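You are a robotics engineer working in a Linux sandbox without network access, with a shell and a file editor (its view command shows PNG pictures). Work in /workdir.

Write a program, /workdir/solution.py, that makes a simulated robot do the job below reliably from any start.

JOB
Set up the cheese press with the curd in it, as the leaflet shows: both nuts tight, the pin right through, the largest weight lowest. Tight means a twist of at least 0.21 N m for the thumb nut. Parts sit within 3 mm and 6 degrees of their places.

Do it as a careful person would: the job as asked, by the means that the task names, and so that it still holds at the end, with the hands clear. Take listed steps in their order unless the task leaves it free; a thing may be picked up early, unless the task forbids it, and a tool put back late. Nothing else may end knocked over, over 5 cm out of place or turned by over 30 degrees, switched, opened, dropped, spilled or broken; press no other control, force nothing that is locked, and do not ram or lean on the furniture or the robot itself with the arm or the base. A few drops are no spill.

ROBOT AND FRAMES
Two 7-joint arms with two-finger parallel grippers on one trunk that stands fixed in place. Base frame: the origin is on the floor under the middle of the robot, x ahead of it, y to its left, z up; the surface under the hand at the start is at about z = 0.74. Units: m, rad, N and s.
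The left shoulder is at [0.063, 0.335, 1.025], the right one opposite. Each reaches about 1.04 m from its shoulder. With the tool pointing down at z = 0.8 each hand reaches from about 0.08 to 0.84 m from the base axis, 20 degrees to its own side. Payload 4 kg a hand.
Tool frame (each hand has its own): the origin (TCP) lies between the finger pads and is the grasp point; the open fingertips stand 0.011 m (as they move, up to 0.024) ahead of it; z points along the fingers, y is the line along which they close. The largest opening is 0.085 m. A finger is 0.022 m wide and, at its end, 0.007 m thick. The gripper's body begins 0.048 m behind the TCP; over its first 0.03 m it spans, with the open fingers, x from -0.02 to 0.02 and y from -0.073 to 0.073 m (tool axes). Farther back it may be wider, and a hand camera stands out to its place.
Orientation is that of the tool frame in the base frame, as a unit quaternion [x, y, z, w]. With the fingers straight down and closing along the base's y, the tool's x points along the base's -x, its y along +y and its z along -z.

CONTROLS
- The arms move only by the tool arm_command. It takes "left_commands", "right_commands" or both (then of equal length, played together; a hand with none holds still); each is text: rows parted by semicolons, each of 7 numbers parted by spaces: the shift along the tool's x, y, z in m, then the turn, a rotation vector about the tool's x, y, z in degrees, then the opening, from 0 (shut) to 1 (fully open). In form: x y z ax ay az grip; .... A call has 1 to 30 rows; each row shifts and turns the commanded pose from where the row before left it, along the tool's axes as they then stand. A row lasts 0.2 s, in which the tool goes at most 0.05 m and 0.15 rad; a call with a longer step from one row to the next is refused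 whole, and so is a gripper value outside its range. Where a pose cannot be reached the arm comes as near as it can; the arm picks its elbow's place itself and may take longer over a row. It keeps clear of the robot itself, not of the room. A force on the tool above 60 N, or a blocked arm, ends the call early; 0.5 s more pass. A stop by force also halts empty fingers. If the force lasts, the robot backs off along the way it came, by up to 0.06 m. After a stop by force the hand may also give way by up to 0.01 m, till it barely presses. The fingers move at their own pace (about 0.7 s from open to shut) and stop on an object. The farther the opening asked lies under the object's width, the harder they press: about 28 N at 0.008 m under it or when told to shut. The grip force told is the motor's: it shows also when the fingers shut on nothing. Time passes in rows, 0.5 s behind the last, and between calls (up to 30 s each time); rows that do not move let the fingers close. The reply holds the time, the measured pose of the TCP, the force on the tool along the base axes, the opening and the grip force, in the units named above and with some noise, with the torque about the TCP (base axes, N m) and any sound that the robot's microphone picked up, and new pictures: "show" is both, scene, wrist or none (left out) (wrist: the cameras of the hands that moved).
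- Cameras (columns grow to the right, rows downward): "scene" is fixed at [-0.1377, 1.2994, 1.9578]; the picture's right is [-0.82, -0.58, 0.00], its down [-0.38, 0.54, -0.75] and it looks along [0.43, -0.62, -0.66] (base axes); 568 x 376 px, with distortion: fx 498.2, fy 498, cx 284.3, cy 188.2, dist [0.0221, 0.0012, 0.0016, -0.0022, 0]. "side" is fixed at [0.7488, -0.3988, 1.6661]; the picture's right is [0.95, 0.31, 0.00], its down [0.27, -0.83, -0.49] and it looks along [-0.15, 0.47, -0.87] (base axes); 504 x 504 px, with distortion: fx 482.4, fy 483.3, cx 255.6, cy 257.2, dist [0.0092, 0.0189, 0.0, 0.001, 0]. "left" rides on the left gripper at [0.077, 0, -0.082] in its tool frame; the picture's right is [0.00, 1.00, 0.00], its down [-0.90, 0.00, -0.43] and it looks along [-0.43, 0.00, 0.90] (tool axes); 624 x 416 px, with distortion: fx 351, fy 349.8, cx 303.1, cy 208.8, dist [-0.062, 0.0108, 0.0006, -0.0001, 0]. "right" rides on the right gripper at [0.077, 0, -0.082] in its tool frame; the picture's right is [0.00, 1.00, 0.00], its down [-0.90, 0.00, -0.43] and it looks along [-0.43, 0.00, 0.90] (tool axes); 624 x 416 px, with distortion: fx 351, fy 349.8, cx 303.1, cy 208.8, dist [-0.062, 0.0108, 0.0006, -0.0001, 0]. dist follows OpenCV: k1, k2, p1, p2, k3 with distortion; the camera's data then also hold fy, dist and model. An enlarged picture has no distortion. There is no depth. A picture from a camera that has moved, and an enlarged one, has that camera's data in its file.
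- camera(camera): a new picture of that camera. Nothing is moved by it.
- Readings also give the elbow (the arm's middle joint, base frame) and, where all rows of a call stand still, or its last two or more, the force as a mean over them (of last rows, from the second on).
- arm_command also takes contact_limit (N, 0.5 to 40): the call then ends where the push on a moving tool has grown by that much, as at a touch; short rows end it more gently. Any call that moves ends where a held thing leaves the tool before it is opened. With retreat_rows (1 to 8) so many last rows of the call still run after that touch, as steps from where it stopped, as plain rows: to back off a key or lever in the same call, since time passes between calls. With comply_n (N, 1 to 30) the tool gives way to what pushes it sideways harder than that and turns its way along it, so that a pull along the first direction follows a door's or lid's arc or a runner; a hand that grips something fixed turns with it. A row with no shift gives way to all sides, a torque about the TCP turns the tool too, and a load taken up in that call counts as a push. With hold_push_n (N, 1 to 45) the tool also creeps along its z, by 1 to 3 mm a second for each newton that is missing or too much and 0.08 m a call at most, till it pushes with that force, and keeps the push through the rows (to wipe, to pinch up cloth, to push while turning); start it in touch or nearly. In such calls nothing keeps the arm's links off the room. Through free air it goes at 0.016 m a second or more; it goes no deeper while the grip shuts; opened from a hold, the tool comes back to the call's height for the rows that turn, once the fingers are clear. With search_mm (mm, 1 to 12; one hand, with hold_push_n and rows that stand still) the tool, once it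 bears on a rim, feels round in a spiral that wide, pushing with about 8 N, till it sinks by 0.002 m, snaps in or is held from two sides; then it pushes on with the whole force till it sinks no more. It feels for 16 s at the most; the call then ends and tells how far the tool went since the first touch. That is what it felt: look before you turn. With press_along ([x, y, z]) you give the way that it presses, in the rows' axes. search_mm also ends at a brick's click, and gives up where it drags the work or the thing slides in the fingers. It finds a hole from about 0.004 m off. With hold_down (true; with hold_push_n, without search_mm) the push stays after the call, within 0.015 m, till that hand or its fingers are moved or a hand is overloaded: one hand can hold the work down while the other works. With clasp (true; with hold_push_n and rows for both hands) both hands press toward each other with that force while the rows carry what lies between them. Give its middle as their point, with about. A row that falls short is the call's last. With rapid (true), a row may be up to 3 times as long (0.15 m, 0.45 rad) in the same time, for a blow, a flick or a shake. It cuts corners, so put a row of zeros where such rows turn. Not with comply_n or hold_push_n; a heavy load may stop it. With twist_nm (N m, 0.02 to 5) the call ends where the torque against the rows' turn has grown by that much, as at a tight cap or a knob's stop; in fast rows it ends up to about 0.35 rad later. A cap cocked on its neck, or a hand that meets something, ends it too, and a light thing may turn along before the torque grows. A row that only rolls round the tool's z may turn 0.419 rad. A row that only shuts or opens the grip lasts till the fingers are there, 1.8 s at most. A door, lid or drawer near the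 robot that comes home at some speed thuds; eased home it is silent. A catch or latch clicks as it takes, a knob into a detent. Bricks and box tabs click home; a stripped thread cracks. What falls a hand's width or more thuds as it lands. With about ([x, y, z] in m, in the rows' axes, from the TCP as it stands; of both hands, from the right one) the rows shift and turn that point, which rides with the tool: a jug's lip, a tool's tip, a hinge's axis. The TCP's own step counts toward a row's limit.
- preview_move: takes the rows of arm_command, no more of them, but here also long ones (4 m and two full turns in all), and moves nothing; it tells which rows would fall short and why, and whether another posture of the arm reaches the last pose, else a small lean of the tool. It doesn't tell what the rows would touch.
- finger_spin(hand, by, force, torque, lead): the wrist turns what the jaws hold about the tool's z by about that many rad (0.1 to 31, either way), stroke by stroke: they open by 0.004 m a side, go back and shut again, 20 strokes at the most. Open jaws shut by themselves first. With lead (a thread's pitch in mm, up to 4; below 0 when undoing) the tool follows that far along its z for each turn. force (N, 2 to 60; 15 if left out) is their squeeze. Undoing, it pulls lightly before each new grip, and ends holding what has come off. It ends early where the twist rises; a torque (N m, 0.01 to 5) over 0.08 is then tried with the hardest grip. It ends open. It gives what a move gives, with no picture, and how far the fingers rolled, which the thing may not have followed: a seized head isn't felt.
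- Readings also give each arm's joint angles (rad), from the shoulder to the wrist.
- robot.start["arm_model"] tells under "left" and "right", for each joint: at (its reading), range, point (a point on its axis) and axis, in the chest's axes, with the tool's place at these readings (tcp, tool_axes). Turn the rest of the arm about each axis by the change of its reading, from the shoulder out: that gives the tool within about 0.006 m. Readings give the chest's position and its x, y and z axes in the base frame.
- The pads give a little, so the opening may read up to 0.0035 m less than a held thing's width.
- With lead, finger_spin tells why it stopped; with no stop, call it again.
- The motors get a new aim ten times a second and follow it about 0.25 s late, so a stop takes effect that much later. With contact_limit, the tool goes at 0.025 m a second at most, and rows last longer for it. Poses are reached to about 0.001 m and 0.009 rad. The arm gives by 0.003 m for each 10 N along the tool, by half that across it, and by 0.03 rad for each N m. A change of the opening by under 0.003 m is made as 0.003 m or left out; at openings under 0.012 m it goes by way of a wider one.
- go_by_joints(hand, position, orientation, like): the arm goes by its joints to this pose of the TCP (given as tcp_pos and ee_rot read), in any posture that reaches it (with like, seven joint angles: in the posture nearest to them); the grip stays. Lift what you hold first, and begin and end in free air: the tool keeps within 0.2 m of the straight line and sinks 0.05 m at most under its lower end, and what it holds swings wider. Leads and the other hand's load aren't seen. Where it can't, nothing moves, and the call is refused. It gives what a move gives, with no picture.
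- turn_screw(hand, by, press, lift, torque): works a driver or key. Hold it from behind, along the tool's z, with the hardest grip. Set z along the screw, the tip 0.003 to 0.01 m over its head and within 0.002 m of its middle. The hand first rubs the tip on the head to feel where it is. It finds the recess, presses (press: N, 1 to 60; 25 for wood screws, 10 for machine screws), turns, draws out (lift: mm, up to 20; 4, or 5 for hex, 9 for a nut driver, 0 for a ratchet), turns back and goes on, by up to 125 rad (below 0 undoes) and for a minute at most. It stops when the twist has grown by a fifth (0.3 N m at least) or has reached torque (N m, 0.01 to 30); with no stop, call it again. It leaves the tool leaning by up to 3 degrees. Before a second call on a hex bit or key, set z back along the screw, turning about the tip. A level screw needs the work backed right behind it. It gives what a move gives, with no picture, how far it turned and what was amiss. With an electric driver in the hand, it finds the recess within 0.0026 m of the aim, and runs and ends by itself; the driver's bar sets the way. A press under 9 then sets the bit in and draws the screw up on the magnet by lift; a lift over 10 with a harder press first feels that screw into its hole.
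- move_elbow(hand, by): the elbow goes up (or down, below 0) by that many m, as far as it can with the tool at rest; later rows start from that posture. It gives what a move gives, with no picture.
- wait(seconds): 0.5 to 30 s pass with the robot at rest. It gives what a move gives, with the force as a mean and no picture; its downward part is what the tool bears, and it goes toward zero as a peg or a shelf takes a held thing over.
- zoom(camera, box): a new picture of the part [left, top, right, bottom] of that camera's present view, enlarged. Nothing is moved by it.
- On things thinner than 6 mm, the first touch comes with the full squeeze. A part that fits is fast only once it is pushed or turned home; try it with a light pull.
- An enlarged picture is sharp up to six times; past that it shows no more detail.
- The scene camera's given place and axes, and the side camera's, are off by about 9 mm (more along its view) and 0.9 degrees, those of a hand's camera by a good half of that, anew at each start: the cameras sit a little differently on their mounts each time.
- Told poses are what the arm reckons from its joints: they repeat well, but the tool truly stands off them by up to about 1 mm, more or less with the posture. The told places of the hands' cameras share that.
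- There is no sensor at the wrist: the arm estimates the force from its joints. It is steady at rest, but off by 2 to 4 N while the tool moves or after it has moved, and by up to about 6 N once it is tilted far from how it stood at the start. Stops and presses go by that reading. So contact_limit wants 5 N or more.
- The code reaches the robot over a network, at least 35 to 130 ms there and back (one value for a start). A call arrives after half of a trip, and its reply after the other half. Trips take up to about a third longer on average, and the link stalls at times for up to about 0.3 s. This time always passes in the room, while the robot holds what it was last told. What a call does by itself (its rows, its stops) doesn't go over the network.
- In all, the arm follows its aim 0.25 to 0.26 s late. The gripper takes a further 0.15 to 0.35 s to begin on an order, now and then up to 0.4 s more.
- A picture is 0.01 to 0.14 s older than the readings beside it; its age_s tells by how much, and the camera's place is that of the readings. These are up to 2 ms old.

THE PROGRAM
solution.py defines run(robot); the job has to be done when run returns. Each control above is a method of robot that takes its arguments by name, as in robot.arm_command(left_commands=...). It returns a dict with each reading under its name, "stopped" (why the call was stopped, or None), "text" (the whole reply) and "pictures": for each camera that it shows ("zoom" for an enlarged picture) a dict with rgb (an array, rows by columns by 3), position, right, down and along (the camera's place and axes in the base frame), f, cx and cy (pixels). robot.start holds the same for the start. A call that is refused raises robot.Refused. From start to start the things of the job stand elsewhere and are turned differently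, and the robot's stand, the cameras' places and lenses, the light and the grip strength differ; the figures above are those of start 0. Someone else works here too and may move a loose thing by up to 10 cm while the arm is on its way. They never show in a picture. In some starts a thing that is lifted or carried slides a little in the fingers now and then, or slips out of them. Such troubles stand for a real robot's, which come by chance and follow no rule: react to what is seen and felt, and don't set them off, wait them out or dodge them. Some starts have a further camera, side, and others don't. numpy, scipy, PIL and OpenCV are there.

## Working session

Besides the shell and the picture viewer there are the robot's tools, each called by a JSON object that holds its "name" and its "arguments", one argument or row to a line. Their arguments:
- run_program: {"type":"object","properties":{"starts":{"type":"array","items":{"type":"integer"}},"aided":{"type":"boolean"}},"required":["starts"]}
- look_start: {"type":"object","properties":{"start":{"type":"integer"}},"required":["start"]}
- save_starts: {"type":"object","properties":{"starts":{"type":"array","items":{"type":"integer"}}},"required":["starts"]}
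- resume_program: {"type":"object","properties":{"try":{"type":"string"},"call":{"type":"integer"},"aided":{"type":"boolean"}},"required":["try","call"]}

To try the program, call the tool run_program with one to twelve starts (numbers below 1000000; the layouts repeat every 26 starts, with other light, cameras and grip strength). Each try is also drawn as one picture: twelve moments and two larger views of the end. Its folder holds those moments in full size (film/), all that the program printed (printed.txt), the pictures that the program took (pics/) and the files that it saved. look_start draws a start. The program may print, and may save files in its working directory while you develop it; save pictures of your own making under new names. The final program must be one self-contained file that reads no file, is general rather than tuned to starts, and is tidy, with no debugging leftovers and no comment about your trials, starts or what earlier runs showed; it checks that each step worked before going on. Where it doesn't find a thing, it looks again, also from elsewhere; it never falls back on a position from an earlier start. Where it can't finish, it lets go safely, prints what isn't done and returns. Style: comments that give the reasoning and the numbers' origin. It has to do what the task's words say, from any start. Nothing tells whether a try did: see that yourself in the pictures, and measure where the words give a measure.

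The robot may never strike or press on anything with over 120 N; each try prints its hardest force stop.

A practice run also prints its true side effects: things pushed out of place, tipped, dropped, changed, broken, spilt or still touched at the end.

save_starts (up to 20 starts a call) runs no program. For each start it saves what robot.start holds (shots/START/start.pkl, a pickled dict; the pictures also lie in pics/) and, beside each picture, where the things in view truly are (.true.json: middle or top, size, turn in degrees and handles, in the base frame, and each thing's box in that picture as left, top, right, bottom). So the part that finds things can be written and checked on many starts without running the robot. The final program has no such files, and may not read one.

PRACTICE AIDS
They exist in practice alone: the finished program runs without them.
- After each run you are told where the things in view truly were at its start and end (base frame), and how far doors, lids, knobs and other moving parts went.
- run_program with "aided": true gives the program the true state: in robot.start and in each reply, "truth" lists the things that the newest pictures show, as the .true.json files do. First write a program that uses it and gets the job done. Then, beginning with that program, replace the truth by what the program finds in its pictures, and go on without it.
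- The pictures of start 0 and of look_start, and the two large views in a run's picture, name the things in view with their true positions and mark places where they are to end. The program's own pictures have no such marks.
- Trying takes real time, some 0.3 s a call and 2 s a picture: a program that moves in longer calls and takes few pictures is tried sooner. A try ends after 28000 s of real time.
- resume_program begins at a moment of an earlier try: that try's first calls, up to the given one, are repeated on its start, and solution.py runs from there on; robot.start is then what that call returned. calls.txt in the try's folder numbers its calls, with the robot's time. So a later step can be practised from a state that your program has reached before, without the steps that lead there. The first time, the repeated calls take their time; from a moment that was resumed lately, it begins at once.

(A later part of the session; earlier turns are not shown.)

```bash
cd /workdir; cat src/40_hand.py src/50_plan.py
```

```text
# ---------------------------------------------------------------- hands

OPEN = 85 * MM
UPPER_ARM, FOREARM, WRIST = 0.421, 0.314, 0.31  # from the arm model; WRIST is from the wrist's centre to the TCP
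LONGEST_STRETCH = 0.724  # shoulder to wrist; 11 mm short of the straight arm
LARGEST_BEND = 112 * DEG  # the wrist bends 117 degrees
LARGEST_ROLL = 160 * DEG  # the last joint turns 175 degrees either way

Posture = collections.namedtuple("Posture", "stretch heading lean elbow bend roll")


class Trouble(Exception):
    """A step did not go as it should."""


def fingertip(width):
    """How far the fingertips stand ahead of the TCP: the pads swing on links of 57 mm."""
    return math.sqrt((57.15 * MM) ** 2 - (width / 2 - 4.9 * MM) ** 2) - 32.5 * MM


@functools.lru_cache(maxsize=None)
def hand_shape(opening, margin, whole=True):
    """The hand in its tool frame at an opening in mm, or only what stands before its own camera.

    The margin thickens all but the pads, whose place is known best.
    """
    shape = Shape(5)
    half, tip = opening / 2, fingertip(opening * MM) / MM

    def block(xs, ys, zs):
        shape.box(*((min(span) - margin, max(span) + margin) for span in (xs, ys, zs)))

    # The linkage widens from just behind the pad to its knuckle.
    heel, knuckle = np.array([half + 32, tip - 40]), np.array([63 + opening / 7.5, -58 - opening / 4])
    for side in (-1, 1):
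        shape.box((-11, 11), (side * half, side * (half + 7.5)), (tip - 38, tip))
        shape.box((-8, 8), (side * (half + 7), side * (half + 13.5)), (tip - 38, tip - 5))
        block((-14, 14), (side * (half + margin), side * (half + 22)), (tip - 50, tip - 34))
        for k in range(3):
            z = (heel + (knuckle - heel) * k / 3)[1]
            y = max((heel + (knuckle - heel) * (k + 1) / 3)[0], heel[0])
            block((-19, 19), (side * (half * (2 - k) / 3 + margin), side * y), (-100, z))
    block((-30, 30), (-42, 42), (-100, -48))  # palm
    if whole:
        block((-38, 38), (-38, 38), (-200, -100))  # wrist
        block((-54, -30), (-20, 20), (-122, -83))  # plug
        block((38, 99), (-16, 16), (-124, -80))  # camera on its stalk
        block((34, 77), (-48, 48), (-171, -137))  # bar on the wrist
    return shape


def pad_edges():
    """The edges of the open pads that the hand's own camera sees sharply (mm, tool frame)."""
    shape = Shape(0.5)
    for side in (-1, 1):
        def at(x, y, z):
            return x, side * (42.55 + y), 10 + z

        shape.box((-11, 11), (side * 42.55, side * 49.55), (-27, 7), edges=False)
        for y in (0.98, 6.05):
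            shape.line(at(12.1, y, -36), at(12.1, y, -5))
        shape.line(at(12.1, 1.5, -37.8), at(12.1, 7, -37.8)).line(at(9.5, 1.5, -0.66), at(9.5, 7, -0.66))
        shape.line(at(-11, 0, -35), at(-11, 0, -5)).line(at(-7, -0.13, 0), at(7, -0.13, 0))
    return shape


def pointing(along, heading):
    """Orientation of a tool along a direction: leaned there from straight down with its x at a heading."""
    axis = np.cross(-Z, along)
    lean = spin(axis * math.atan2(np.linalg.norm(axis), -along[2]) / max(np.linalg.norm(axis), 1e-9))
    return lean @ spin(Z * heading) @ np.diag([1.0, -1.0, -1.0])


def camera_pose(picture):
    u, _, vt = np.linalg.svd(np.c_[picture["right"], picture["down"], picture["along"]])
    return frame(picture["position"], u @ vt)


class Hand:
    """One arm with its gripper and its camera."""

    def __init__(self, robot, side):
        self.robot, self.side = robot, side
        self.note(robot.start)
        model = robot.start["arm_model"][side]
        chest = frame(robot.start["chest position"], np.array(robot.start["chest axes"]).T)
        self.shoulder = apply(chest, [*model["point"][0][:2], model["point"][1][2]])
        self.heading_sign = np.sign(model["axis"][0][2])  # the arms are mirror images
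        self.roll_sign = np.sign(np.dot(model["axis"][6], model["tool_axes"][2]))
        outward = np.sign(self.shoulder[1])
        self.home = frame(self.shoulder + (0.38, outward * 0.21, 0.03), pointing(-Z, outward * 0.4))  # out of the way
        self.lens = robot.start["pictures"][side]
        self.picture_size = np.array(self.lens["rgb"].shape[1::-1])
        self.told_mount = inverse(self.pose) @ camera_pose(self.lens)
        self.mount = self.told_mount
        self.opening = min(self.width, OPEN)  # what the fingers were last told
        self.load = None  # shape and pose in the tool frame of what they hold
        self.hold = self.origin = None  # how they took it, and from where

    def note(self, reply):
        def reading(name):
            return np.array(reply[f"{self.side}_{name}"], float)

        self.reply = reply
        self.pose = frame(reading("tcp_pos"), Rotation.from_quat(reading("ee_rot")).as_matrix())
        self.force, self.torque = reading("ft_force"), reading("wrist_torque")
        self.width, self.squeeze = float(reading("gripper_width")), float(reading("grasp_force"))
        self.joints = reading("joint angles")

    def holding(self):
        """Empty fingers reach the opening asked without any force, or press on each other."""
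        return self.squeeze > 0.8 and self.width > MM

    # ------------------------------------------------------------ reach

    def posture(self, pose):
        """What a tool pose asks of this arm with its elbow up.

        heading is that of the wrist from the shoulder and lean that of the upper arm from the vertical.
        The roll is zero with the camera on the side away from the shoulder.
        """
        along = pose[:3, 2]
        reach = pose[:3, 3] - WRIST * along - self.shoulder
        stretch, heading = np.linalg.norm(reach), math.atan2(reach[1], reach[0])
        rise = math.asin(reach[2] / stretch)
        at_shoulder, at_wrist = (math.acos(np.clip((a * a + stretch ** 2 - b * b) / (2 * a * stretch), -1, 1))
                                 for a, b in ((UPPER_ARM, FOREARM), (FOREARM, UPPER_ARM)))
        forearm = spin(Z * heading) @ [math.cos(rise - at_wrist), 0, math.sin(rise - at_wrist)]
        return Posture(stretch, heading, math.pi / 2 - rise - at_shoulder, at_shoulder + at_wrist,
                       math.acos(forearm @ along), yaw_of(pointing(along, heading).T @ pose[:3, :3]))

    def strain(self, pose):
        """What a pose costs this arm; infinite where it is out of reach.

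        With the upper arm upright the first and third joints line up, and the shoulder may flip over.
        """
        stretch, _, lean, _, bend, roll = self.posture(pose)
        if not 0.31 < stretch < LONGEST_STRETCH or lean < 5 * DEG or bend > LARGEST_BEND or abs(roll) > LARGEST_ROLL:
            return math.inf
        excess = [(stretch - 0.69) / 0.02, (0.38 - stretch) / 0.03, (20 * DEG - lean) / (10 * DEG),
                  (abs(roll) - 120 * DEG) / (30 * DEG)]
        return float(np.sum(np.maximum(excess, 0) ** 2))

    def between(self, start, goal):
        """The tool's pose at a share of the way; it swings round the side on which the last joint can follow."""
        change = goal[:3, :3] @ start[:3, :3].T
        swing = math.atan2(change[1, 0] - change[0, 1], change[0, 0] + change[1, 1])
        if abs(swing) > 20 * DEG:
            joint = self.roll_sign * self.joints[6]
            before, after = self.posture(start), self.posture(goal)
            roll = before.roll
            if gap(start, self.pose) < 0.3 and abs(roll) > 130 * DEG:
                roll = joint + wrap(roll - joint)
            expected = after.heading - before.heading - (after.roll - roll)
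            swing = expected + wrap(swing - expected)
        rest = turn_of(start[:3, :3].T @ spin(-Z * swing) @ goal[:3, :3])

        def at(share):
            return frame(start[:3, 3] + share * (goal[:3, 3] - start[:3, 3]),
                         spin(Z * swing * share) @ start[:3, :3] @ spin(rest * share))

        return at, abs(swing) + np.linalg.norm(rest)

    # ------------------------------------------------------------ moves

    def play(self, items, start=None, **options):
        """Send a row for each pose or opening; tell why the robot stopped, if it did.

        Rows are steps from the arm's last aim. Reckoned from where the tool truly is, they make up for
        what it fell short; reckoned from the last aim, given as start, they keep a push as it is.
        """
        rows, last = [], self.pose if start is None else start
        for item in items:
            pose, self.opening = (item, self.opening) if np.ndim(item) else (last, item)
            step, last = inverse(last) @ pose, pose
            rows.append(" ".join(f"{v:.6f}" for v in (*step[:3, 3], *turn_of(step) / DEG, self.opening / OPEN)))
        for first in range(0, len(rows), 30):
            self.note(self.robot.arm_command(**{f"{self.side}_commands": "; ".join(rows[first:first + 30])}, **options))
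            if self.load and not self.holding():
                raise Trouble(f"the {self.side} hand lost what it held")
            if self.reply["stopped"]:
                break
        return self.reply["stopped"]

    def move(self, *goals, step=0.04, **options):
        """Go through poses in rows of at most step; a last still row lets the lagging arm catch up."""
        poses = [self.pose]
        for goal in goals:
            at, angle = self.between(poses[-1], goal)
            count = math.ceil(max(gap(poses[-1], goal) / step, angle / 0.14, 1))
            poses += [at((k + 1) / count) for k in range(count)]
        return self.play(poses[1:] + poses[-1:], **options)

    def unwind(self, goal):
        """Go to a pose in free air by the joints, ending with the elbow up and the shoulder untwisted."""
        _, heading, lean, elbow, bend, roll = self.posture(goal)
        like = [self.heading_sign * heading, lean, 0, elbow, 0, bend, self.roll_sign * roll]
        self.note(self.robot.go_by_joints(hand=self.side, position=goal[:3, 3].tolist(), like=[float(v) for v in like],
                                          orientation=Rotation.from_matrix(goal[:3, :3]).as_quat().tolist()))

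    def settle(self, goal, within=0.4 * MM, points=((0, 0, 0),)):
        """Friction leaves the joints up to a millimetre short; asking again for the rest makes that up.

        What counts is how far some points of the tool frame stand off across the tool.
        """
        for _ in range(4):
            if np.linalg.norm((apply(inverse(goal) @ self.pose, points) - points)[:, :2], axis=1).max() < within:
                break
            self.move(goal)

    def grip(self, opening):
        """A row that only moves the fingers lasts until they are there."""
        self.play([min(max(opening, 0), OPEN)])

    # ------------------------------------------------------------ camera

    def fingers(self):
        return hand_shape(round(self.width / MM), 1, False)

    def view(self, picture):
        view = View(picture, self.pose @ self.mount)
        view.screens.append((self.fingers(), self.pose))
        return view

    def pixels(self, tool, points):
        """Where points would show in the plain picture from a tool pose, and their pixels per metre."""
        local = apply(inverse(tool @ self.mount), points)
        scale = self.lens["f"] / np.maximum(local[:, 2:], 0.02)
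        return [self.lens["cx"], self.lens["cy"]] + local[:, :2] * scale, scale

    def picture(self):
        return self.view(self.robot.camera(camera=self.side)["pictures"][self.side])

    def enlarged(self, box):
        return self.robot.zoom(camera=self.side, box=[int(v) for v in box])["pictures"]["zoom"]

    def look(self, points, margin):
        """A picture enlarged on these points and a margin round them."""
        pixels, scale = self.pixels(self.pose, points)
        size = self.picture_size
        low, high = np.clip([(pixels - margin * scale).min(0), (pixels + margin * scale).max(0)], 0, size)
        span = size * max(((high - low) / size).max(), 1 / 6)
        corner = np.clip((low + high - span) / 2, 0, size - span)
        return self.view(self.enlarged([*corner, *(corner + span)]))

    def calibrate(self):
        """The camera sits some millimetres off its told place; the open pads in its picture show how."""
        if self.width < OPEN - MM:
            self.grip(OPEN)
        size = np.tile(self.picture_size, 2)
        boxes = [(0.06, 0.615, 0.445, 1), (0.53, 0.615, 0.915, 1)]
        sights = [(View(self.enlarged(size * box), self.told_mount), pad_edges()) for box in boxes]
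        fit = locate(sights, np.eye(4), Freedom(np.eye(3) * 14 * MM), keep=5)
        fit = refine(sights, fit.pose, Freedom(np.eye(3) * 2 * MM, np.eye(3) * 0.02), (), (8, 6, 4, 3, 2, 2, 1.5, 1, 1))
        self.mount = inverse(fit.pose) @ self.told_mount
        return fit.support > 0.6
# ---------------------------------------------------------------- choosing a grip

TABLE_TOP = (Shape().box((300, 1200), (-750, 750), (-30, 0), edges=False), level(Z * TABLE))
OVER_POSTS = TABLE + 0.15  # a carried part has to clear the studs, which end 5 mm lower
LARGEST_LEAN = 56 * DEG  # beyond this the wrist comes down to the table

Grip = collections.namedtuple("Grip", "hand hold held take put cost")  # held: the part in the tool frame


def pinch(hold, spot, lean, side, floors=()):
    """The tool's pose in the part's frame, as deep as the fingertips may go.

    floors holds further pairs of a direction in the part's frame and how far they may pass the spot that way.
    """
    along = spin(hold.line * lean) @ hold.down
    across = np.cross(hold.line, along)
    if along @ hold.down > 0.3:
        floors = [(hold.down, hold.dip), *floors]

    def past(aside):
        def corner(down):  # how much lower than its middle the lowest corner of a fingertip is
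            return 11 * MM * abs(across @ down) + (hold.opening / 2 + 7.5 * MM) * abs(hold.line @ down)

        return min(12 * MM, *((dip - aside * (across @ down) - corner(down)) / max(along @ down, 0.3)
                              for down, dip in floors))

    reach = min(abs(across @ hold.down) * 14 * MM, hold.aside)
    aside = max(np.linspace(-reach, reach, 7), key=lambda aside: past(aside) - 0.1 * abs(aside))
    origin = spot + (past(aside) - fingertip(hold.width)) * along + aside * across
    return frame(origin, np.c_[side * across, side * hold.line, along])


def footings(shape, poses):
    """Poses of a part, grouped by what is down for them: that way in its frame, and how far it reaches that way."""
    groups = [poses] if upright(poses[0]) else [[pose] for pose in poses]
    return [(group, -group[0][2, :3], (shape.wires @ -group[0][2, :3]).max()) for group in groups]


def alike(name, pose):
    """Poses of a part that cannot be told from this one; for a lying round part, those with y level."""
    if name not in ROUND:
        return [pose]
    if abs(pose[2, 2]) > 0.9:
        return [pose @ level(0, turn) for turn in np.arange(24) * 15 * DEG]
    return [pose @ level(0, math.atan2(-pose[2, 1], -pose[2, 0]) + turn) for turn in (0, math.pi)]


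def crowding(tool, opening, others):
    """What it costs to bring the open hand to a pose from above; infinite where it would touch something."""
    shape = hand_shape(round(opening / MM), 2)
    if clearance(shape, tool, others, 2 * MM) < 1.2 * MM:
        return math.inf
    # Lifted a little, the hand is clear of what lies under it and only its neighbours count.
    return 3 * (1 - clearance(shape, shifted(tool, 8 * MM * Z), others, 7 * MM) / (7 * MM)) ** 2


def best_grip(hands, name, others, start, goals, seated, limit=math.inf):
    """The hand and grip that take a part from where it lies to one of some poses at the least cost."""
    part, shape = PARTS[name], SHAPES[name]
    ways = [(hold, *way) for hold in part.holds[:1 if seated else None]
            for way in itertools.product(enumerate(hold.spots), hold.leans, hold.sides)]
    options = []
    for feet, (hold, (rank, spot), lean, side) in itertools.product(
            itertools.product(footings(shape, alike(name, start)), footings(shape, goals)), ways):
        if min(down @ spin(hold.line * lean) @ hold.down for _, down, _ in feet) < math.cos(LARGEST_LEAN):
            continue
        # The fingertips stay 2.3 mm over what the part stands on, both before and after.
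        tool = pinch(hold, spot, lean, side, [(down, reach - spot @ down - 2.3 * MM) for _, down, reach in feet])
        shallow = max((spot - tool[:3, 3]) @ tool[:3, 2] - fingertip(hold.width), 0)  # the pads would ride up and off
        handicap = 0.4 * rank + part.holds.index(hold) + (shallow / (2 * MM)) ** 2
        for hand in hands:
            ends = [[(pose, *effort(hand, pose @ tool, way_out(part, pose, onto_seat))) for pose in poses]
                    for (poses, _, _), onto_seat in zip(feet, (False, seated))]
            takes, puts = ([end for end in side if end[1] < math.inf] for side in ends)
            for (take, take_cost, take_roll), (put, put_cost, put_roll) in itertools.product(takes, puts):
                cost = take_cost + put_cost + handicap + 0.25 * (take_roll - put_roll) ** 2
                options.append((cost, hand, hold, tool, take, put))

    known = {}

    def crowded(pose, hold, tool, back=0 * Z):
        key = (id(pose), id(tool), back.any())
        if key not in known:
            known[key] = crowding(shifted(pose @ tool, back), hold.opening, [*others, (shape, shifted(pose, back))])
        return known[key]

    best = Grip(None, None, None, None, None, limit)
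    for cost, hand, hold, tool, take, put in sorted(options, key=lambda option: option[0]):
        if cost >= best.cost:
            break
        cost += crowded(take, hold, tool)
        if cost < best.cost:
            cost += crowded(put, hold, tool, -put[:3, :3] @ part.way * part.early * seated)
        if cost < best.cost:
            best = Grip(hand, hold, inverse(tool), take, put, cost)
    return best


def way_out(part, pose, seated):
    """The shift from a part's place to the farthest point of its way there."""
    if not seated:
        return 0.07 * Z
    back = -pose[:3, :3] @ part.way * (part.depth + 0.01)
    return back + Z * max(OVER_POSTS - pose[2, 3] - back[2], 0.015)


def effort(hand, tool, rise):
    """What a tool pose and the way to it cost an arm, and the roll that it asks."""
    if tool[2, 2] > -math.cos(LARGEST_LEAN):
        return math.inf, 0
    # With the camera on the upper side it looks down on the work and stays clear of the table.
    lean = math.acos(min(1.0, -tool[2, 2])) * (1 if tool[2, 0] > -0.01 else 1.4)
    cost = (lean / (20 * DEG)) ** 2 + max(hand.strain(tool), hand.strain(shifted(tool, rise)))
    return cost, hand.posture(tool).roll
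```

```bash
cd /workdir; cat src/60_bench.py src/65_nuts.py
```

```text
# ---------------------------------------------------------------- the bench

AREA = ((0.28, -0.7), (1.15, 0.75))  # what of the table the arms can reach or come near
# Large things are sought first, since their edges would mislead the search for small ones.
SOUGHT = ["base", "leaflet", "rail", "arm", "dish", "mould", "saucer", "curd", "follower", "holder", "large weight",
          "middle weight", "plunger", "first nut", "second nut", "small weight", "pin"]


def resting(name, turn=None, floor=TABLE):
    """The pose of a thing that lies turned on a level floor."""
    pose = frame(turn=turn)
    return shifted(pose, Z * (floor - apply(pose, SHAPES[name].wires)[:, 2].min()))


def lying(slope=0):
    """The turn that lays a round thing on its side, with its z rising by a slope in degrees."""
    return spin(Y * (90 - slope) * DEG)


# How else than upright a part may come to rest after a fall. The pin never stands.
TUMBLES = {
    "mould": [lying()],
    "curd": [lying()],
    "follower": [lying(), lying(-45), lying(-90)],
    "rail": [spin(X * roll * DEG) for roll in (-90, -45, 45, 90)],
    "first nut": [lying(), lying(-90)],
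    "second nut": [lying(), lying(-90)],
    "plunger": [lying(7), lying(-90)],
    "arm": [spin(X * roll * DEG) @ spin(Z * math.copysign(2.5, roll) * DEG) for roll in (-106, -50, 50, 106)],
    "pin": [lying(slope) for slope in (10, 20, -12)],
}


def usual_rest(name):
    """How a thing lies when it is laid out."""
    if name == "leaflet":
        return frame(Z * (TABLE + 11 * MM), spin(-Y * 55 * DEG))
    return resting(name, lying() if name == "pin" else None, TABLE + 5 * MM * (name == "curd"))  # on its saucer


def rests(name):
    """All ways in which a part may be lying: on the table, in its own stand, or on the base's board."""
    floors = [0, *{"curd": [5], "pin": [12.5]}.get(name, []), 20]
    propped = [lying(68)] if name in ROUND and SHAPES[name].half[0] > 15 * MM else []  # one side up on something
    turns = [usual_rest(name)[:3, :3], *TUMBLES.get(name, []), *propped]
    return [[resting(name, turn, TABLE + floor * MM) for floor in floors] for turn in turns]


def sliding(name, pose, shift, turn):
    """The freedom of a thing that stands on something level; one that lies or leans may also rise and dip."""
    shifts, turns = [X * shift, Y * shift], [] if name in ROUND and upright(pose) else [Z * turn]
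    if name in PARTS and not upright(pose):
        shifts.append(Z * 3 * MM)
        turns.append(unit(np.cross(Z, pose[:3, 2])) * 6 * DEG)
    return Freedom(shifts, turns, SHAPES[name].middle)


class Bench:
    """The hands and what they know of the things on the table."""

    def __init__(self, robot):
        self.robot, self.hands = robot, [Hand(robot, side) for side in ("left", "right")]
        self.poses = {}  # of all things that are not in a hand
        self.places = {}  # where those were last that are lost
        self.press = ["base"]  # what is put together so far and moves as one
        self.offsets = itertools.cycle([0 * X, 0.06 * (X + Y), 0.06 * (X - Y)])

    def others(self, *but):
        return [(SHAPES[name], pose) for name, pose in self.poses.items() if name not in but]

    # ------------------------------------------------------------ getting about

    def room(self, hand, tool, enough, floor=0.0):
        """How near the hand and its load would come to anything, or to a floor above the table."""
        others = [(TABLE_TOP[0], shifted(TABLE_TOP[1], floor * Z)), *self.others()]
        least = clearance(hand_shape(round(hand.width / MM), 0), tool, others, enough)
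        return min(least, clearance(hand.load[0], tool @ hand.load[1], others, enough)) if hand.load else least

    def travel(self, hand, goal):
        """Go to a pose straight up, across and straight down, no higher than it takes to pass everything."""
        margin = 18 * MM
        at, angle = hand.between(hand.pose, goal)
        count = math.ceil(max(gap(hand.pose, goal) / (0.028 if hand.load else 0.035), angle / 0.13, 1))
        poses = [at(k / count) for k in range(count + 1)]
        heights = np.array([pose[2, 3] for pose in poses])
        if hand.load:  # it is carried low, so that it cannot fall far
            heights[:] = heights.min()
        for k, pose in enumerate(poses):
            # What the empty hand is going for may have been moved, so it stays over the tallest loose thing.
            floor = 60 * MM * (not hand.load and min(gap(pose, hand.pose), gap(pose, goal)) > 0.08)
            while (room := self.room(hand, shifted(pose, Z * (heights[k] - pose[2, 3])), margin, floor)) < margin:
                heights[k] += max(margin - room, 8 * MM)
        heights = ndimage.maximum_filter1d(heights, 3)
        heights = np.minimum(np.maximum.accumulate(heights), np.maximum.accumulate(heights[::-1])[::-1])  # no dips
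        stopped = hand.move(*(shifted(pose, Z * (height - pose[2, 3])) for pose, height in zip(poses, heights)), goal,
                            step=0.048)
        trace("joints", "", hand, goal)
        if stopped or gap(hand.pose, goal) > 6 * MM:
            raise Trouble(f"the {hand.side} hand did not get through: {stopped or 'it fell short'}")

    def park(self, hand):
        if gap(hand.pose, hand.home) > 0.02:
            self.travel(hand, hand.home)

    def untwist(self, hand):
        """A leaning move may flip the wrist over, and later poses would then lie outside its joints' range."""
        if hand.joints[5] < 0:
            self.use(hand)
            # With the tool nearly in line with the forearm, high over the table, it hardly swings in flipping back.
            straight = frame(hand.shoulder + (0.64, 0, 0.1), pointing(spin(Y * 40 * DEG) @ X, 0))
            with contextlib.suppress(Trouble, self.robot.Refused):
                self.travel(hand, straight)
                hand.unwind(straight)

    def use(self, hand):
        """One arm works at a time."""
        for other in self.hands:
            if other is not hand:
                self.park(other)

    def vantage(self, hand, tool, marks):
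        """A pose, turned like a tool pose, from which the camera sees most of some points close up."""
        best, best_score = None, -math.inf
        for distance, pitch, side in itertools.product((0.165, 0.2, 0.25, 0.3), (19, 10, 28), (0, -14, 14, -28, 28)):
            ray = unit([-math.tan(pitch * DEG), math.tan(side * DEG), 1])
            pose = frame(marks.mean(0) - tool[:3, :3] @ (hand.mount[:3, 3] + distance * ray), tool[:3, :3])
            handicap = distance + abs(pitch - 19) / 300 + abs(side) / 300
            if 1 - handicap < best_score or hand.strain(pose) == math.inf:
                continue
            screens = [*self.others(), (hand.fingers(), pose), *([(hand.load[0], pose @ hand.load[1])] if hand.load else [])]
            pixels = hand.pixels(pose, marks)[0]
            seen = in_sight(apply(pose, hand.mount[:3, 3]), marks + 3 * MM * Z, screens, MM)
            score = np.mean(seen & ((pixels > 20) & (pixels < hand.picture_size - 20)).all(1)) - handicap
            if score > best_score and self.room(hand, pose, 20 * MM) >= 20 * MM:
                best, best_score = pose, score
        if best is None:
            raise Trouble(f"the {hand.side} camera has no place to look from")
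        return best

    # ------------------------------------------------------------ finding things

    def overhead(self, hand, place, height, aim=0.0):
        """Bring the camera over a place, as nearly as is easy for the arm; aim raises the place in the picture."""
        def tool(pitch, rise):
            camera = frame(place + rise * np.array([math.tan(pitch), 0, 1]), spin(Y * (pitch + aim)) @ np.c_[-Y, -X, -Z])
            return camera @ inverse(hand.mount)

        self.use(hand)
        options = itertools.product(np.arange(-45, 26, 5) * DEG, height + np.arange(8) * 0.03)
        for option in sorted(options, key=lambda option: hand.strain(tool(*option)) + abs(option[0]) + 5 * option[1]):
            if hand.strain(tool(*option)) < math.inf and self.room(hand, tool(*option), 25 * MM) >= 25 * MM:
                return self.travel(hand, tool(*option))
        raise Trouble(f"the {hand.side} camera cannot get over the table there")

    def sweep(self):
        """Eight pictures from 0.44 m up cover the table so that each place shows in several.

        Each sweep stands a little to the side of the last, to see behind things.
        """
        views, offset = [], next(self.offsets)
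        for hand in self.hands:
            side = np.sign(hand.shoulder[1])
            for x, y in ((0.47, 0.43), (0.73, 0.43), (0.73, 0.14), (0.47, 0.14)):
                self.overhead(hand, np.array([x, side * y + 0.03, TABLE]) + offset, 0.44)
                views.append(hand.picture())
        return views

    def around(self, place, height, reach):
        """Three pictures of a place from different sides, far enough apart to tell heights."""
        hand = min(self.hands, key=lambda hand: np.linalg.norm(hand.shoulder[:2] - place[:2]))
        views = []
        for x, y in ((0, -1), (-1, 0), (0, 1)):
            self.overhead(hand, place + np.array([x, y, 0]) * height / 3.5, height, (10 + 14 * x) * DEG)
            views.append(hand.look(place[None], reach))
        return views

    def match(self, name, views, guess, shift=8 * MM):
        """The best fit of a thing to pictures near a guess."""
        shape, known = SHAPES[name], self.others(name)
        fit = locate([(view, shape) for view in views], guess, sliding(name, guess, shift, 3 * DEG), known, 2)
        return rate(views, shape, fit.pose, known)

    def askew(self, name, views, guess):
        """The best fit near a guess for a part that may be propped up on something in any way."""
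        shape, known = SHAPES[name], self.others(name)
        levers = np.sqrt(shape.half @ shape.half - shape.half ** 2)
        angles = np.minimum(14 * MM / levers, 22 * DEG)  # no corner moves by more than 14 mm
        fit = Fit(guess, 0.0, 0)
        for _ in range(2):
            turns = (fit.pose[:3, :3] * angles).T[:2 if name in ROUND else 3]
            free = Freedom([X * 6 * MM, Y * 6 * MM, Z * 10 * MM], turns, shape.middle)
            pose = locate([(view, shape) for view in views], fit.pose, free, known).pose
            fit = best_of([rate(views, shape, pose, known), fit])
        return fit

    def find(self, name, views, ways, place=None, reach=0.0, tries=10):
        """For each way of lying, given as some poses, a thing's best fit to pictures; near a place if there is one."""
        views = [unexplained(view, self.others(name)) for view in views]
        area = np.array(AREA if place is None else (place[:2] - reach, place[:2] + reach))
        if name == "pin" and (head := red_spot(views)) is not None:
            area = np.array((head[:2] - 0.04, head[:2] + 0.04))
        if name == "leaflet":  # it stands behind the base
            area[0, 0] = self.poses["base"][0, 3] + 0.1
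        fits = []
        for way in ways:
            guesses = [guess for rest in way
                       for guess in votes(views, SHAPES[name], rest, area, name in ROUND and upright(rest), tries)]
            if name == "pin":  # its head, which gets the most votes, looks the same from either end
                guesses += [turned(guess, Z * math.pi, apply(guess, -9 * MM * Z)) for guess in guesses]
            fits += [best_of(self.match(name, views, guess) for guess in guesses)] if guesses else []
        return fits

    def survey(self):
        """Find everything. What is plain to see comes first; once known, it no longer misleads the search."""
        views = self.sweep()
        for enough, tries in ((0.6, 5), (0.5, 10), (0.35, 25)):
            if enough < 0.6 and "base" not in self.poses:
                views += self.sweep()
            for name in SOUGHT:
                if name not in self.poses and (name != "leaflet" or "base" in self.poses):
                    fit = best_of(self.find(name, views, [[usual_rest(name)]], tries=tries))
                    trace("survey", name, fit)
                    if fit.support > enough:
                        self.poses[name] = fit.pose
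        if "base" not in self.poses:
            raise Trouble("the base is nowhere to be seen")
        # Whatever lies between the things is sure to be table.
        self.table = Delaunay(np.vstack([apply(pose, shape.wires)[:, :2] for shape, pose in self.others()]))

    def close_up(self, name, rough):
        """See from close by just how a part lies: flat, or askew on something else. Tell whether it is there."""
        shape = SHAPES[name]
        place, size = apply(rough, shape.middle), shape.half.max()
        views = self.around(place, 0.17 + size, 0.04 + size)
        flat = [self.match(name, views, fit.pose, 2 * MM) for fit in self.find(name, views, rests(name), place, 0.04, 3)]
        askew = [self.askew(name, views, pose) for pose in (rough, *(fit.pose for fit in flat))]
        [trace("survey", name, fit) for fit in flat + askew]
        # More freedom always fits a little better. A wrong pose that hides a part of the outline may fit as well as
        # the true one, so what counts is the length that lies on edges beyond the third that does so by chance.
        fit = max([*flat, *(fit._replace(support=fit.support - 0.08) for fit in askew)],
                  key=lambda fit: fit.seen * (fit.support - 0.33))
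        [trace("measure", name, fit, rough, view, self.others(name)) for view in views]
        if fit.support < 0.45:  # a true fit has 0.55 to 0.9, one on the table's edge or on a like part up to 0.4
            return False
        self.poses[name] = fit.pose
        if gap(fit.pose, self.seat(name)) < 15 * MM:  # whether it is seated shows best in one picture with its seat
            with contextlib.suppress(Trouble):
                self.measure(PARTS[name].on, views, 6 * MM, 2 * DEG)
        return True

    def seek(self, name, place=None):
        """Find a part anew: round a place if there is one, else on the whole table."""
        for near in (place, None)[place is None:]:
            with contextlib.suppress(Trouble):
                views = self.sweep() if near is None else self.around(np.array([*near[:2], TABLE]), 0.36, 0.2)
                fits = [*self.find(name, views, rests(name), near, 0.2, 6), self.match(name, views, self.seat(name))]
                tried = []
                for fit in sorted(fits, key=lambda fit: -fit.support):
                    trace("survey", name, fit)
                    middle = apply(fit.pose, SHAPES[name].middle)
                    if fit.support > 0.22 and all(np.linalg.norm(middle - other) > 0.03 for other in tried):
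                        tried.append(middle)
                        with contextlib.suppress(Trouble):
                            if self.close_up(name, fit.pose):
                                return
        raise Trouble(f"the {name} is nowhere to be seen")

    def seat(self, name):
        return self.poses[PARTS[name].on] @ PARTS[name].seat

    def refit(self, name, views, shift, turn=5 * DEG, extra=()):
        """A thing's pose as close pictures show it near where it should be, or None."""
        pose = self.poses[name]
        fit = locate([(view, SHAPES[name]) for view in views], pose, sliding(name, pose, shift, turn),
                     [*self.others(name), *extra])
        trace("measure", name, fit, pose, views[-1], [*self.others(name), *extra])
        return fit.pose if fit.support > 0.45 and fit.seen >= 25 else None

    def measure(self, name, *arguments):
        """Correct a thing's pose by close pictures."""
        pose = self.refit(name, *arguments)
        if pose is None:
            raise Trouble(f"the {name} is not where it was")
        self.put(name, pose)

    def put(self, name, pose):
        """Note where a thing is. The parts of the press move together, but the arm has play in its fork."""
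        if name in self.press:
            change = pose @ inverse(self.poses[name])
            moved = self.press[self.press.index(name) if name == "arm" else 0:]
            self.poses.update({other: change @ self.poses[other] for other in moved})
        self.poses[name] = pose
# ---------------------------------------------------------------- the nuts

PITCH = 1.25 * MM
TIGHT = 0.25  # N m; the 0.21 asked for with a margin
THREAD = 7 * MM  # a nut slips over its stud until it is this far over the rail


def strokes(bench, name):
    """The hand, its pose in the nut's frame and the span of turns in which it can work the nut best."""
    hold, seat = PARTS[name].holds[0], bench.seat(name)
    others, step = [TABLE_TOP, *bench.others(name)], 7.5 * DEG
    options = []
    for lean in hold.leans:
        tool = pinch(hold, hold.spots[0], lean, 1)
        poses = [seat @ level(0, k * step) @ tool for k in range(48)]
        crowded = np.array([crowding(pose, hold.opening, others) for pose in poses])
        for hand in bench.hands:
            costs = np.tile(crowded + [effort(hand, pose, 0.04 * Z)[0] for pose in poses], 2)
            # A stroke just over a multiple of 45 degrees loses that excess when the pads next meet the flats.
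            for first, count in itertools.product(range(48), range(4, 25, 2)):
                # Short strokes take longer, and so does bringing the other hand.
                cost = costs[first:first + count + 1].max() + 32 / count + bool(lean) + (gap(hand.pose, seat) > 0.1)
                options.append((cost, hand, tool, first * step, count * step))
    cost, *best = min(options, key=lambda option: option[0])
    if cost == math.inf:
        raise Trouble(f"neither hand can turn the {name}")
    return best


def screw_down(bench, name, free):
    """Turn a nut down in strokes until the pads are forced over its corners; free is how far it surely runs freely.

    That takes about 0.013 N m for each newton of the grip, which has 20 N at least.
    """
    hand, tool, low, span = strokes(bench, name)
    hold, seat = PARTS[name].holds[0], bench.seat(name)
    trace("text", name, hand.side, 'lean %.0f span %.0f' % (math.acos(-tool[2, 2]) / DEG, span / DEG))
    # A row that only rolls the tool may turn three times as far as any other.
    stride = 0.41 if tool[2, 2] < -0.9999 else 0.14
    # A light push makes the thread catch. The firm one, about 10 N, keeps the loose base from turning along.
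    shut, light, firm = hold.width - 12 * MM, 2.4 * MM, 8 * MM

    def at(turn, down=0.0):
        return shifted(seat, -down * Z) @ level(0, low + span - turn) @ tool

    def arc(start, end, down=0.0):
        return [at(turn, down) for turn in np.linspace(start, end, math.ceil(abs(end - start) / stride) + 1)[1:]]

    def play(start, *items):
        if hand.play([*items, items[-1]], start):
            raise Trouble(f"turning the {name} was stopped: {hand.reply['stopped']}")

    def crept(height):
        """How far the nut is seen to have moved. An arm that pushes down also presses sideways, and the base creeps."""
        bench.poses[name] = expected = shifted(seat, height * Z)
        seen = bench.refit(name, [hand.look(apply(expected, hold.spots), 25 * MM)], 7 * MM)
        return 0 * X if seen is None else (seen - expected)[:3, 3]

    def take(aside, down):
        """Shut on the nut where it is, push, and draw it back to where it was."""
        return [shifted(at(0), aside), shut, shifted(at(0, down), aside), at(0, down)]

    bench.use(hand)
    hand.hold = hold
    hand.grip(hold.opening)
    bench.travel(hand, at(0, -25 * MM))
    hand.move(at(0), step=8 * MM)
    lead = PITCH * span / (2 * math.pi)
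    for stroke in range(int(free / lead)):
        aside = crept(free - stroke * lead) if stroke % 5 == 4 else 0 * X
        play(None, *take(aside, light), *arc(0, span, light), hold.opening, at(span), *arc(span, 0))
    # The head has eight flats, so the jaws widen by 2 mm every 45 degrees once it stands fast.
    turns = np.linspace(0, span, round(span / (12 * DEG)) + 1)
    slips, twists, tight = 0, [], False
    for _ in range(int(8 * math.pi / span)):
        play(None, *take(crept(0), firm))
        if abs(hand.width - hold.width) > 4 * MM:
            raise Trouble(f"the {name} is not on its stud")
        widths = [hand.width]
        o = []  # trace(
        for before, turn in zip(turns, turns[1:]):
            play(at(before, firm), *arc(before, turn, firm))
            o.append(f'{hand.torque[2]:.2f}/{hand.width / MM:.1f}/{hand.force[2]:.0f}')  # trace(
            twists.append(hand.torque[2])
            widths.append(hand.width)
            if hand.width - min(widths) > 0.6 * MM:  # two steps of the reading
                slips, widths = slips + 1, [hand.width]
            # The torque reading has an offset and scatters by 0.05 N m; the low readings tell the offset.
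            twist = np.mean(sorted(twists)[-2:]) - np.percentile(twists, 30)
            tight = slips >= 2 and twist > TIGHT
            if tight:
                break
        trace("text", name, *o, f'sq {hand.squeeze:.0f} twist {twist:.2f} slips {slips}')
        play(at(turn, firm), at(turn, light), hold.opening, at(turn))
        if tight:
            return hand
        play(at(turn), *arc(turn, 0))
    raise Trouble(f"the {name} does not get tight")
```

```bash
cd /workdir; cat src/70_job.py src/80_run.py
```

```text
# ---------------------------------------------------------------- the job

def keep_turn(name, pose, like):
    """The pose among those that look the same which is turned most like another."""
    if name not in ROUND:
        return pose
    change = pose[:3, :3].T @ like[:3, :3]
    return pose @ level(0, math.atan2(change[1, 0] - change[0, 1], change[0, 0] + change[1, 1]))


def stops(bench, name, turn, room=30 * MM):
    """Free places on the table, in the middle of the arms' reach, where a part can be set down turned like so."""
    shape, others = SHAPES[name], bench.others(name)
    rest = resting(name, turn)
    rest = shifted(rest, -apply(rest, shape.middle) * [1, 1, 0])
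    middle = np.array([0.5, bench.poses["base"][1, 3]])
    places = sorted(itertools.product(np.arange(0.4, 0.66, 0.02), np.arange(-0.4, 0.52, 0.02)),
                    key=lambda place: np.linalg.norm(place - middle))
    for yaw in [0] if name in ROUND and upright(rest) else np.arange(12) * 30 * DEG:
        for place in places:
            pose = level([*place, 0], yaw) @ rest
            if (bench.table.find_simplex(apply(pose, shape.wires[::5])[:, :2]) >= 0).all() \
                    and clearance(shape, pose, others, room) >= room:
                yield pose
                break


def plan(bench, name):
    """The grip for a part's next move, and whether that move ends on its seat."""
    start, goals = bench.poses[name], alike(name, bench.seat(name))
    grip = functools.partial(best_grip, bench.hands, name, [TABLE_TOP, *bench.others(name)])
    direct = best = grip(start, goals, True)
    limit = direct.cost - 5  # setting it down on the way has to be worth the trouble

    def by_way_of(turn, room, onward):
        nonlocal best, limit
        for stop in stops(bench, name, turn, room) if limit > 0 else ():
            second = onward(stop)
            first = second.hand and grip(start, alike(name, stop), False, limit - second.cost)
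            if first and first.hand:
                best, limit = first, first.cost + second.cost

    def to_seat(stop):
        return grip(stop, goals, True, limit)

    def to_its_feet(stop):
        heading = 0 if name in ROUND else yaw_of(stop)
        return grip(stop, alike(name, level(stop[:3, 3] * [1, 1, 0], heading) @ usual_rest(name)), False, limit)

    for room in (30 * MM, 60 * MM, 90 * MM):  # a leaning hand needs more room
        if room == 30 * MM or not best.hand:
            by_way_of(usual_rest(name)[:3, :3], room, to_seat)
    # One move turns a part by little more than a right angle, and only where there is room. So one that
    # is upside down or hemmed in is first laid on its side in the open.
    seatable = best.hand or any(to_seat(stop).hand for stop in stops(bench, name, usual_rest(name)[:3, :3]))
    for room in (60 * MM, 30 * MM):
        if seatable and not best.hand and name in TUMBLES:
            sides = [turn for turn in TUMBLES[name] if abs(turn[2, 2]) < 0.5]
            by_way_of(max(sides, key=lambda turn: turn[2] @ start[2, :3]), room, to_its_feet)
    if not best.hand:
        raise Trouble(f"neither hand can get at the {name}")
    return best, best is direct


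def in_hand(hand, name, view, others):
    """Measure how a part lies between the pads; it can slide along them and swing about the closing line."""
    shape, held = hand.load
    tool = hand.pose
    pivot = apply(inverse(held), Z * (fingertip(hand.width) - 5 * MM))
    x, y, z = tool[:3, :3].T
    rocking = [x * DEG] if name in ("dish", "curd", "plunger") else []  # on the others it would not show
    slight = Freedom([x * MM, y * MM, z * MM], [y * DEG, *rocking], pivot)
    wide = Freedom([x * 8 * MM, z * 8 * MM], [y * 14 * DEG], pivot)
    fit = refine([(view, shape)], tool @ held, slight, others, (6, 4, 3, 2, 1.5, 1.2))
    slid = refine([(view, shape)], locate([(view, shape)], tool @ held, wide, others).pose, slight, others)
    fit = slid if slid.support > fit.support + 0.08 else fit
    trace("held", name, fit, tool @ held, view, others, tool)
    if fit.support < 0.4:
        raise Trouble(f"the {name} is not seen between the fingers")
    hand.load = (shape, inverse(tool) @ fit.pose)


def pick(bench, name, grip):
    hand, hold, shape = grip.hand, grip.hold, SHAPES[name]
    views = []

    def tool():
        return keep_turn(name, bench.poses[name], grip.take) @ inverse(grip.held)

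    def look(shift):
        views.append(hand.look(apply(bench.poses[name], shape.wires[::5]), shift))
        # One picture does for a thing that stands on the table, since its height is known.
        bench.measure(name, views[-1:] if upright(bench.poses[name]) else views, shift)

    bench.use(hand)
    hand.hold = hold
    hand.grip(hold.opening)
    points = apply(bench.poses[name], shape.wires[::3])
    bench.travel(hand, bench.vantage(hand, tool(), points[points[:, 2] > points[:, 2].mean()]))
    look(10 * MM)
    above = 22 * MM
    while bench.room(hand, shifted(tool(), above * Z), 12 * MM) < 12 * MM and above < 80 * MM:
        above += 4 * MM
    bench.travel(hand, shifted(tool(), above * Z))
    look(4 * MM)
    if hand.move(shifted(tool(), (above - 6 * MM) * Z), tool(), step=4 * MM, contact_limit=7):
        raise Trouble(f"the fingers met something beside the {name}")
    hand.settle(tool(), 0.8 * MM)
    trace("at", name, hand, tool())
    hand.origin = keep_turn(name, bench.poses[name], grip.take)
    held = inverse(hand.pose) @ hand.origin
    held[1, 3] = grip.held[1, 3]  # the pads centre it
    if name == "curd":
        # 7 mm of squash take about 3 N: enough to carry it and well under the 7 N that dent it.
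        hand.grip(hold.width - 7 * MM)
        hand.note(hand.robot.wait(seconds=1.5))
        shape = curd_shape(hand.width / MM + 1.3)
    else:
        hand.grip(hold.width - 12 * MM)
    trace("shut", name, hand, tool())
    if not hand.holding() or name != "curd" and not -3.5 * MM < hand.width - hold.width < 2.5 * MM:
        raise Trouble(f"the fingers did not close on the {name}")
    hand.load = (shape, held)
    del bench.poses[name]
    if hand.move(shifted(hand.pose, 25 * MM * Z), step=8 * MM):
        raise Trouble(f"the {name} did not come up: {hand.reply['stopped']}")


def let_go(bench, name, hand):
    bench.poses[name] = hand.pose @ hand.load[1]
    hand.load = None
    hand.grip(hand.hold.opening)


def slide_in(hand, goal, way, sway=0 * X):
    """Go on to a pose with care, slowest at first and at last; tell how far short of it a touch came.

    Swaying over the first millimetres finds an opening that has no chamfer.
    """
    length = (goal[:3, 3] - hand.pose[:3, 3]) @ way
    gone, poses = 0.0, []
    while gone < length:
        swaying = sway.any() and gone < 8 * MM
        gone = min(gone + (0.5 if swaying else 2 if gone < 9 * MM or gone > length - 7 * MM else 5) * MM, length)
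        poses.append(shifted(goal, (gone - length) * way + swaying * math.cos(len(poses) * math.pi / 2) * sway))
    hand.play(poses + [goal], contact_limit=7)
    return (goal[:3, 3] - hand.pose[:3, 3]) @ way


def set_down(bench, name, hand, pose):
    """Stand a part on the table. If it is not seen in the hand, the touch alone finds the table."""
    bench.travel(hand, shifted(pose, 25 * MM * Z) @ inverse(hand.load[1]))
    with contextlib.suppress(Trouble):
        in_hand(hand, name, hand.look(apply(hand.pose @ hand.load[1], hand.load[0].wires[::5]), 8 * MM), bench.others())
    hand.move(shifted(pose, 14 * MM * Z) @ inverse(hand.load[1]), step=6 * MM, contact_limit=7)
    slide_in(hand, shifted(pose, -MM * Z) @ inverse(hand.load[1]), -Z)
    let_go(bench, name, hand)
    bench.poses[name] = pose


def put_in(bench, name, grip, nudge):
    """Bring a held part onto its seat, aiming a nudge beside it, and let go; where it sticks, keep hold."""
    hand, part = grip.hand, PARTS[name]

    def seat():
        return keep_turn(name, bench.seat(name), grip.put)

    def way():
        return seat()[:3, :3] @ part.way

    def tool(back):
        return shifted(seat(), -back * way()) @ inverse(hand.load[1])

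    def look(*points):
        view = hand.look(np.vstack([apply(hand.pose @ hand.load[1], hand.load[0].wires[::5]), *points]), 8 * MM)
        in_hand(hand, name, view, bench.others())
        return view

    marks = apply(bench.poses[part.on], part.marks)
    bench.travel(hand, bench.vantage(hand, tool(0), marks))
    bench.measure(part.on, [look(marks)], 6 * MM, 3 * DEG, [(hand.load[0], hand.pose @ hand.load[1])])
    # The arm has 0.4 mm to the fork's back wall, so it goes in 3 mm before it and is drawn back later.
    x, y = seat()[:3, :2].T * MM
    ahead, sway, slack = (3 * x, 1.3 * y, 8 * MM) if name == "arm" else (0 * x, 0 * y, 2.3 * MM)
    aside = ahead + nudge[0] * x + nudge[1] * y
    bench.travel(hand, shifted(tool(part.depth + 12 * MM), aside))
    look()
    over = shifted(tool(part.depth + 4 * MM), aside)
    hand.move(over, step=4 * MM)
    hand.settle(over, points=apply(hand.load[1] @ inverse(part.seat), part.marks))
    trace("over", name, hand, over)
    goal = shifted(tool(part.early or -1 * MM), aside)
    short = slide_in(hand, goal, way(), sway)
    trace("in", name, hand, goal, short)
    with contextlib.suppress(Trouble):  # it may have slid in the pads instead of going in
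        look()
    trace("true", name, hand, tool(0))
    if max(short, (tool(part.early)[:3, 3] - hand.pose[:3, 3]) @ way()) - MM > slack:
        print(f"the {name} stuck {short / MM:.0f} mm short of its seat")
        hand.move(shifted(over, -8 * MM * way()), step=8 * MM)
        return False
    let_go(bench, name, hand)
    bench.poses[name] = shifted(seat(), ahead)
    return True


def inspect(bench, name, hand):
    """The shift from its seat to where a part stands, seen from over the opened fingers in one picture with it."""
    part, shape = PARTS[name], SHAPES[name]
    hand.move(shifted(hand.pose, 45 * MM * Z), step=0.015)
    marks = apply(bench.poses[part.on], part.marks)
    view = hand.look(np.vstack([apply(bench.poses[name], shape.wires[::5]), marks]), 8 * MM)
    host, pose = bench.refit(part.on, [view], 3 * MM, 2 * DEG), bench.refit(name, [view], 5 * MM, 2 * DEG)
    if pose is None:
        raise Trouble(f"the {name} is not seen on its seat")
    off = pose[:3, 3] - (bench.seat(name) if host is None else host @ part.seat)[:3, 3]
    trace("text", name, "off seat", np.round(off @ bench.poses["base"][:3, :3] / MM, 1))
    return off


def draw_back(bench, hand, off):
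    """Take the arm again where it has settled on the plunger and slide it to the fork's back wall."""
    along = bench.seat("arm")[:3, 0]
    tool = shifted(hand.pose, -45 * MM * Z)
    if hand.move(shifted(tool, 12 * MM * Z), tool, step=8 * MM, contact_limit=7):
        raise Trouble("the fingers met something beside the arm")
    hand.grip(0)
    goal = shifted(hand.pose, 0.5 * MM * Z - (off @ along) * along)
    hand.move(goal, step=MM)
    hand.settle(goal)
    hand.grip(hand.hold.opening)
    bench.poses["arm"] = bench.seat("arm")


def seated(bench, name, pose):
    """Whether a part is at its seat, or a nut at least on its stud."""
    error = inverse(keep_turn(name, bench.seat(name), pose)) @ pose
    sag, rise = 6 * MM * ("weight" in name), THREAD * ("nut" in name)  # the curd gives under the weights
    return (np.linalg.norm(error[:3, 3] - np.clip(error[2, 3], -sag, rise) * Z) < 2.5 * MM
            and np.linalg.norm(turn_of(error)) < 5 * DEG)


def advance(bench, name):
    """Do the next move of a part: to a better place on the table, or onto its seat, where it joins the press."""
    hand = None
    if name == "pin" and not bench.close_up(name, bench.poses[name]):  # too thin to be made out from high up
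        raise Trouble("the pin is not where it was")
    if not seated(bench, name, bench.poses[name]):
        grip, direct = plan(bench, name)
        trace("plan", name, grip, direct)
        hand = grip.hand
        pick(bench, name, grip)
        if not direct:
            return set_down(bench, name, hand, grip.put)
        if not any(put_in(bench, name, grip, nudge) for nudge in ((0, 0), (0, 0), (1, 1), (-1, -1))):
            raise Trouble(f"the {name} does not go in")
    if "nut" in name:  # one that was found on its stud may be a millimetre lower than it looks
        hand = screw_down(bench, name, THREAD if hand else (bench.poses[name] - bench.seat(name))[2, 3] - MM)
    if hand:
        off = inspect(bench, name, hand)
        for _ in range(3):
            if name == "arm" and off @ bench.seat(name)[:3, 0] > 1.2 * MM:
                draw_back(bench, hand, off)
                off = inspect(bench, name, hand)
        if np.linalg.norm(off) > 3.2 * MM:
            raise Trouble(f"the {name} stands {np.linalg.norm(off) / MM:.0f} mm off its seat")
    bench.poses[name] = bench.seat(name)
    bench.press.append(name)


def free_hands(bench, name):
    """Leave both hands empty and clear of the work."""
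    for hand in bench.hands:
        if hand.load and hand.holding():
            # It goes back where it came from, unless that was on top of something.
            back = hand.origin
            if apply(back, SHAPES[name].wires)[:, 2].min() > TABLE + 8 * MM:
                back = min(stops(bench, name, back[:3, :3]), default=back,
                           key=lambda stop: np.linalg.norm(turn_of(keep_turn(name, stop, back) @ inverse(back))))
            with contextlib.suppress(Trouble):
                set_down(bench, name, hand, keep_turn(name, back, hand.origin))
        if hand.load:
            let_go(bench, name, hand)
        if hand.hold and bench.room(hand, hand.pose, 15 * MM) < 15 * MM:
            hand.grip(max(hand.hold.opening, hand.opening))
            hand.move(shifted(hand.pose, 45 * MM * Z), step=0.015)


def review(bench):
    """See whether the press has moved and whether the part put in last is still on its seat."""
    base, last = bench.poses["base"], bench.press[-1]
    views = bench.around(apply(base, 0.03 * Z), 0.34, 0.2)
    pose = bench.refit("base", views, 15 * MM, 6 * DEG)
    if pose is None:
        fit = best_of(bench.find("base", views, [[usual_rest("base")]], base[:3, 3], 0.15))
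        pose = fit.pose if fit.support > 0.4 else base
    bench.put("base", pose)
    if last != "base" and bench.match(last, views, bench.poses[last], 5 * MM).support < 0.3:
        bench.press.remove(last)
        bench.places[last] = bench.poses.pop(last)[:3, 3]


def assemble(bench):
    """Put the parts in by the leaflet's order, taking up each anew after whatever goes wrong."""
    moves = collections.Counter()
    while name := next((name for name in PARTS if name not in bench.press), None):
        moves[name] += 1
        if moves[name] > 8:
            raise Trouble(f"the {name} could not be put in")
        trace("step", name, bench)
        try:
            for hand in bench.hands:
                bench.untwist(hand)
            if name not in bench.poses:
                bench.seek(name, bench.places.get(name))
            advance(bench, name)
            if "nut" in name and name in bench.press:  # the base may have turned a little with it
                review(bench)
        except (Trouble, bench.robot.Refused) as trouble:
            print(f"{trouble}; looking again")
            free_hands(bench, name)
            if name in bench.poses and name not in bench.press:
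                bench.places[name] = apply(bench.poses.pop(name), SHAPES[name].middle)
            with contextlib.suppress(Trouble):
                review(bench)


def begin(bench):
    for hand in bench.hands:
        calibrated = hand.calibrate()
        hand.move(shifted(hand.pose, 0.05 * Z))
        with contextlib.suppress(bench.robot.Refused):
            hand.unwind(hand.home)
        if not (calibrated or hand.calibrate()):  # now against another background
            raise Trouble(f"the {hand.side} camera does not show its fingers")
    bench.survey()
    # The nuts are alike, so each goes to the nearer stud.
    nuts = [name for name in PARTS if "nut" in name and name in bench.poses]
    poses = min(itertools.permutations(bench.poses[name] for name in nuts),
                key=lambda poses: sum(gap(bench.seat(name), pose) ** 2 for name, pose in zip(nuts, poses)))
    bench.poses.update(zip(nuts, poses))
def run(robot):
    bench = Bench(robot)
    try:
        begin(bench)
        assemble(bench)
    except (Trouble, robot.Refused) as trouble:
        print(f"{trouble}; not done: {', '.join(name for name in PARTS if name not in bench.press)}")
    else:
        print("the cheese press is set up")
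    for hand in bench.hands:
        with contextlib.suppress(Trouble, robot.Refused):
            bench.park(hand)
```

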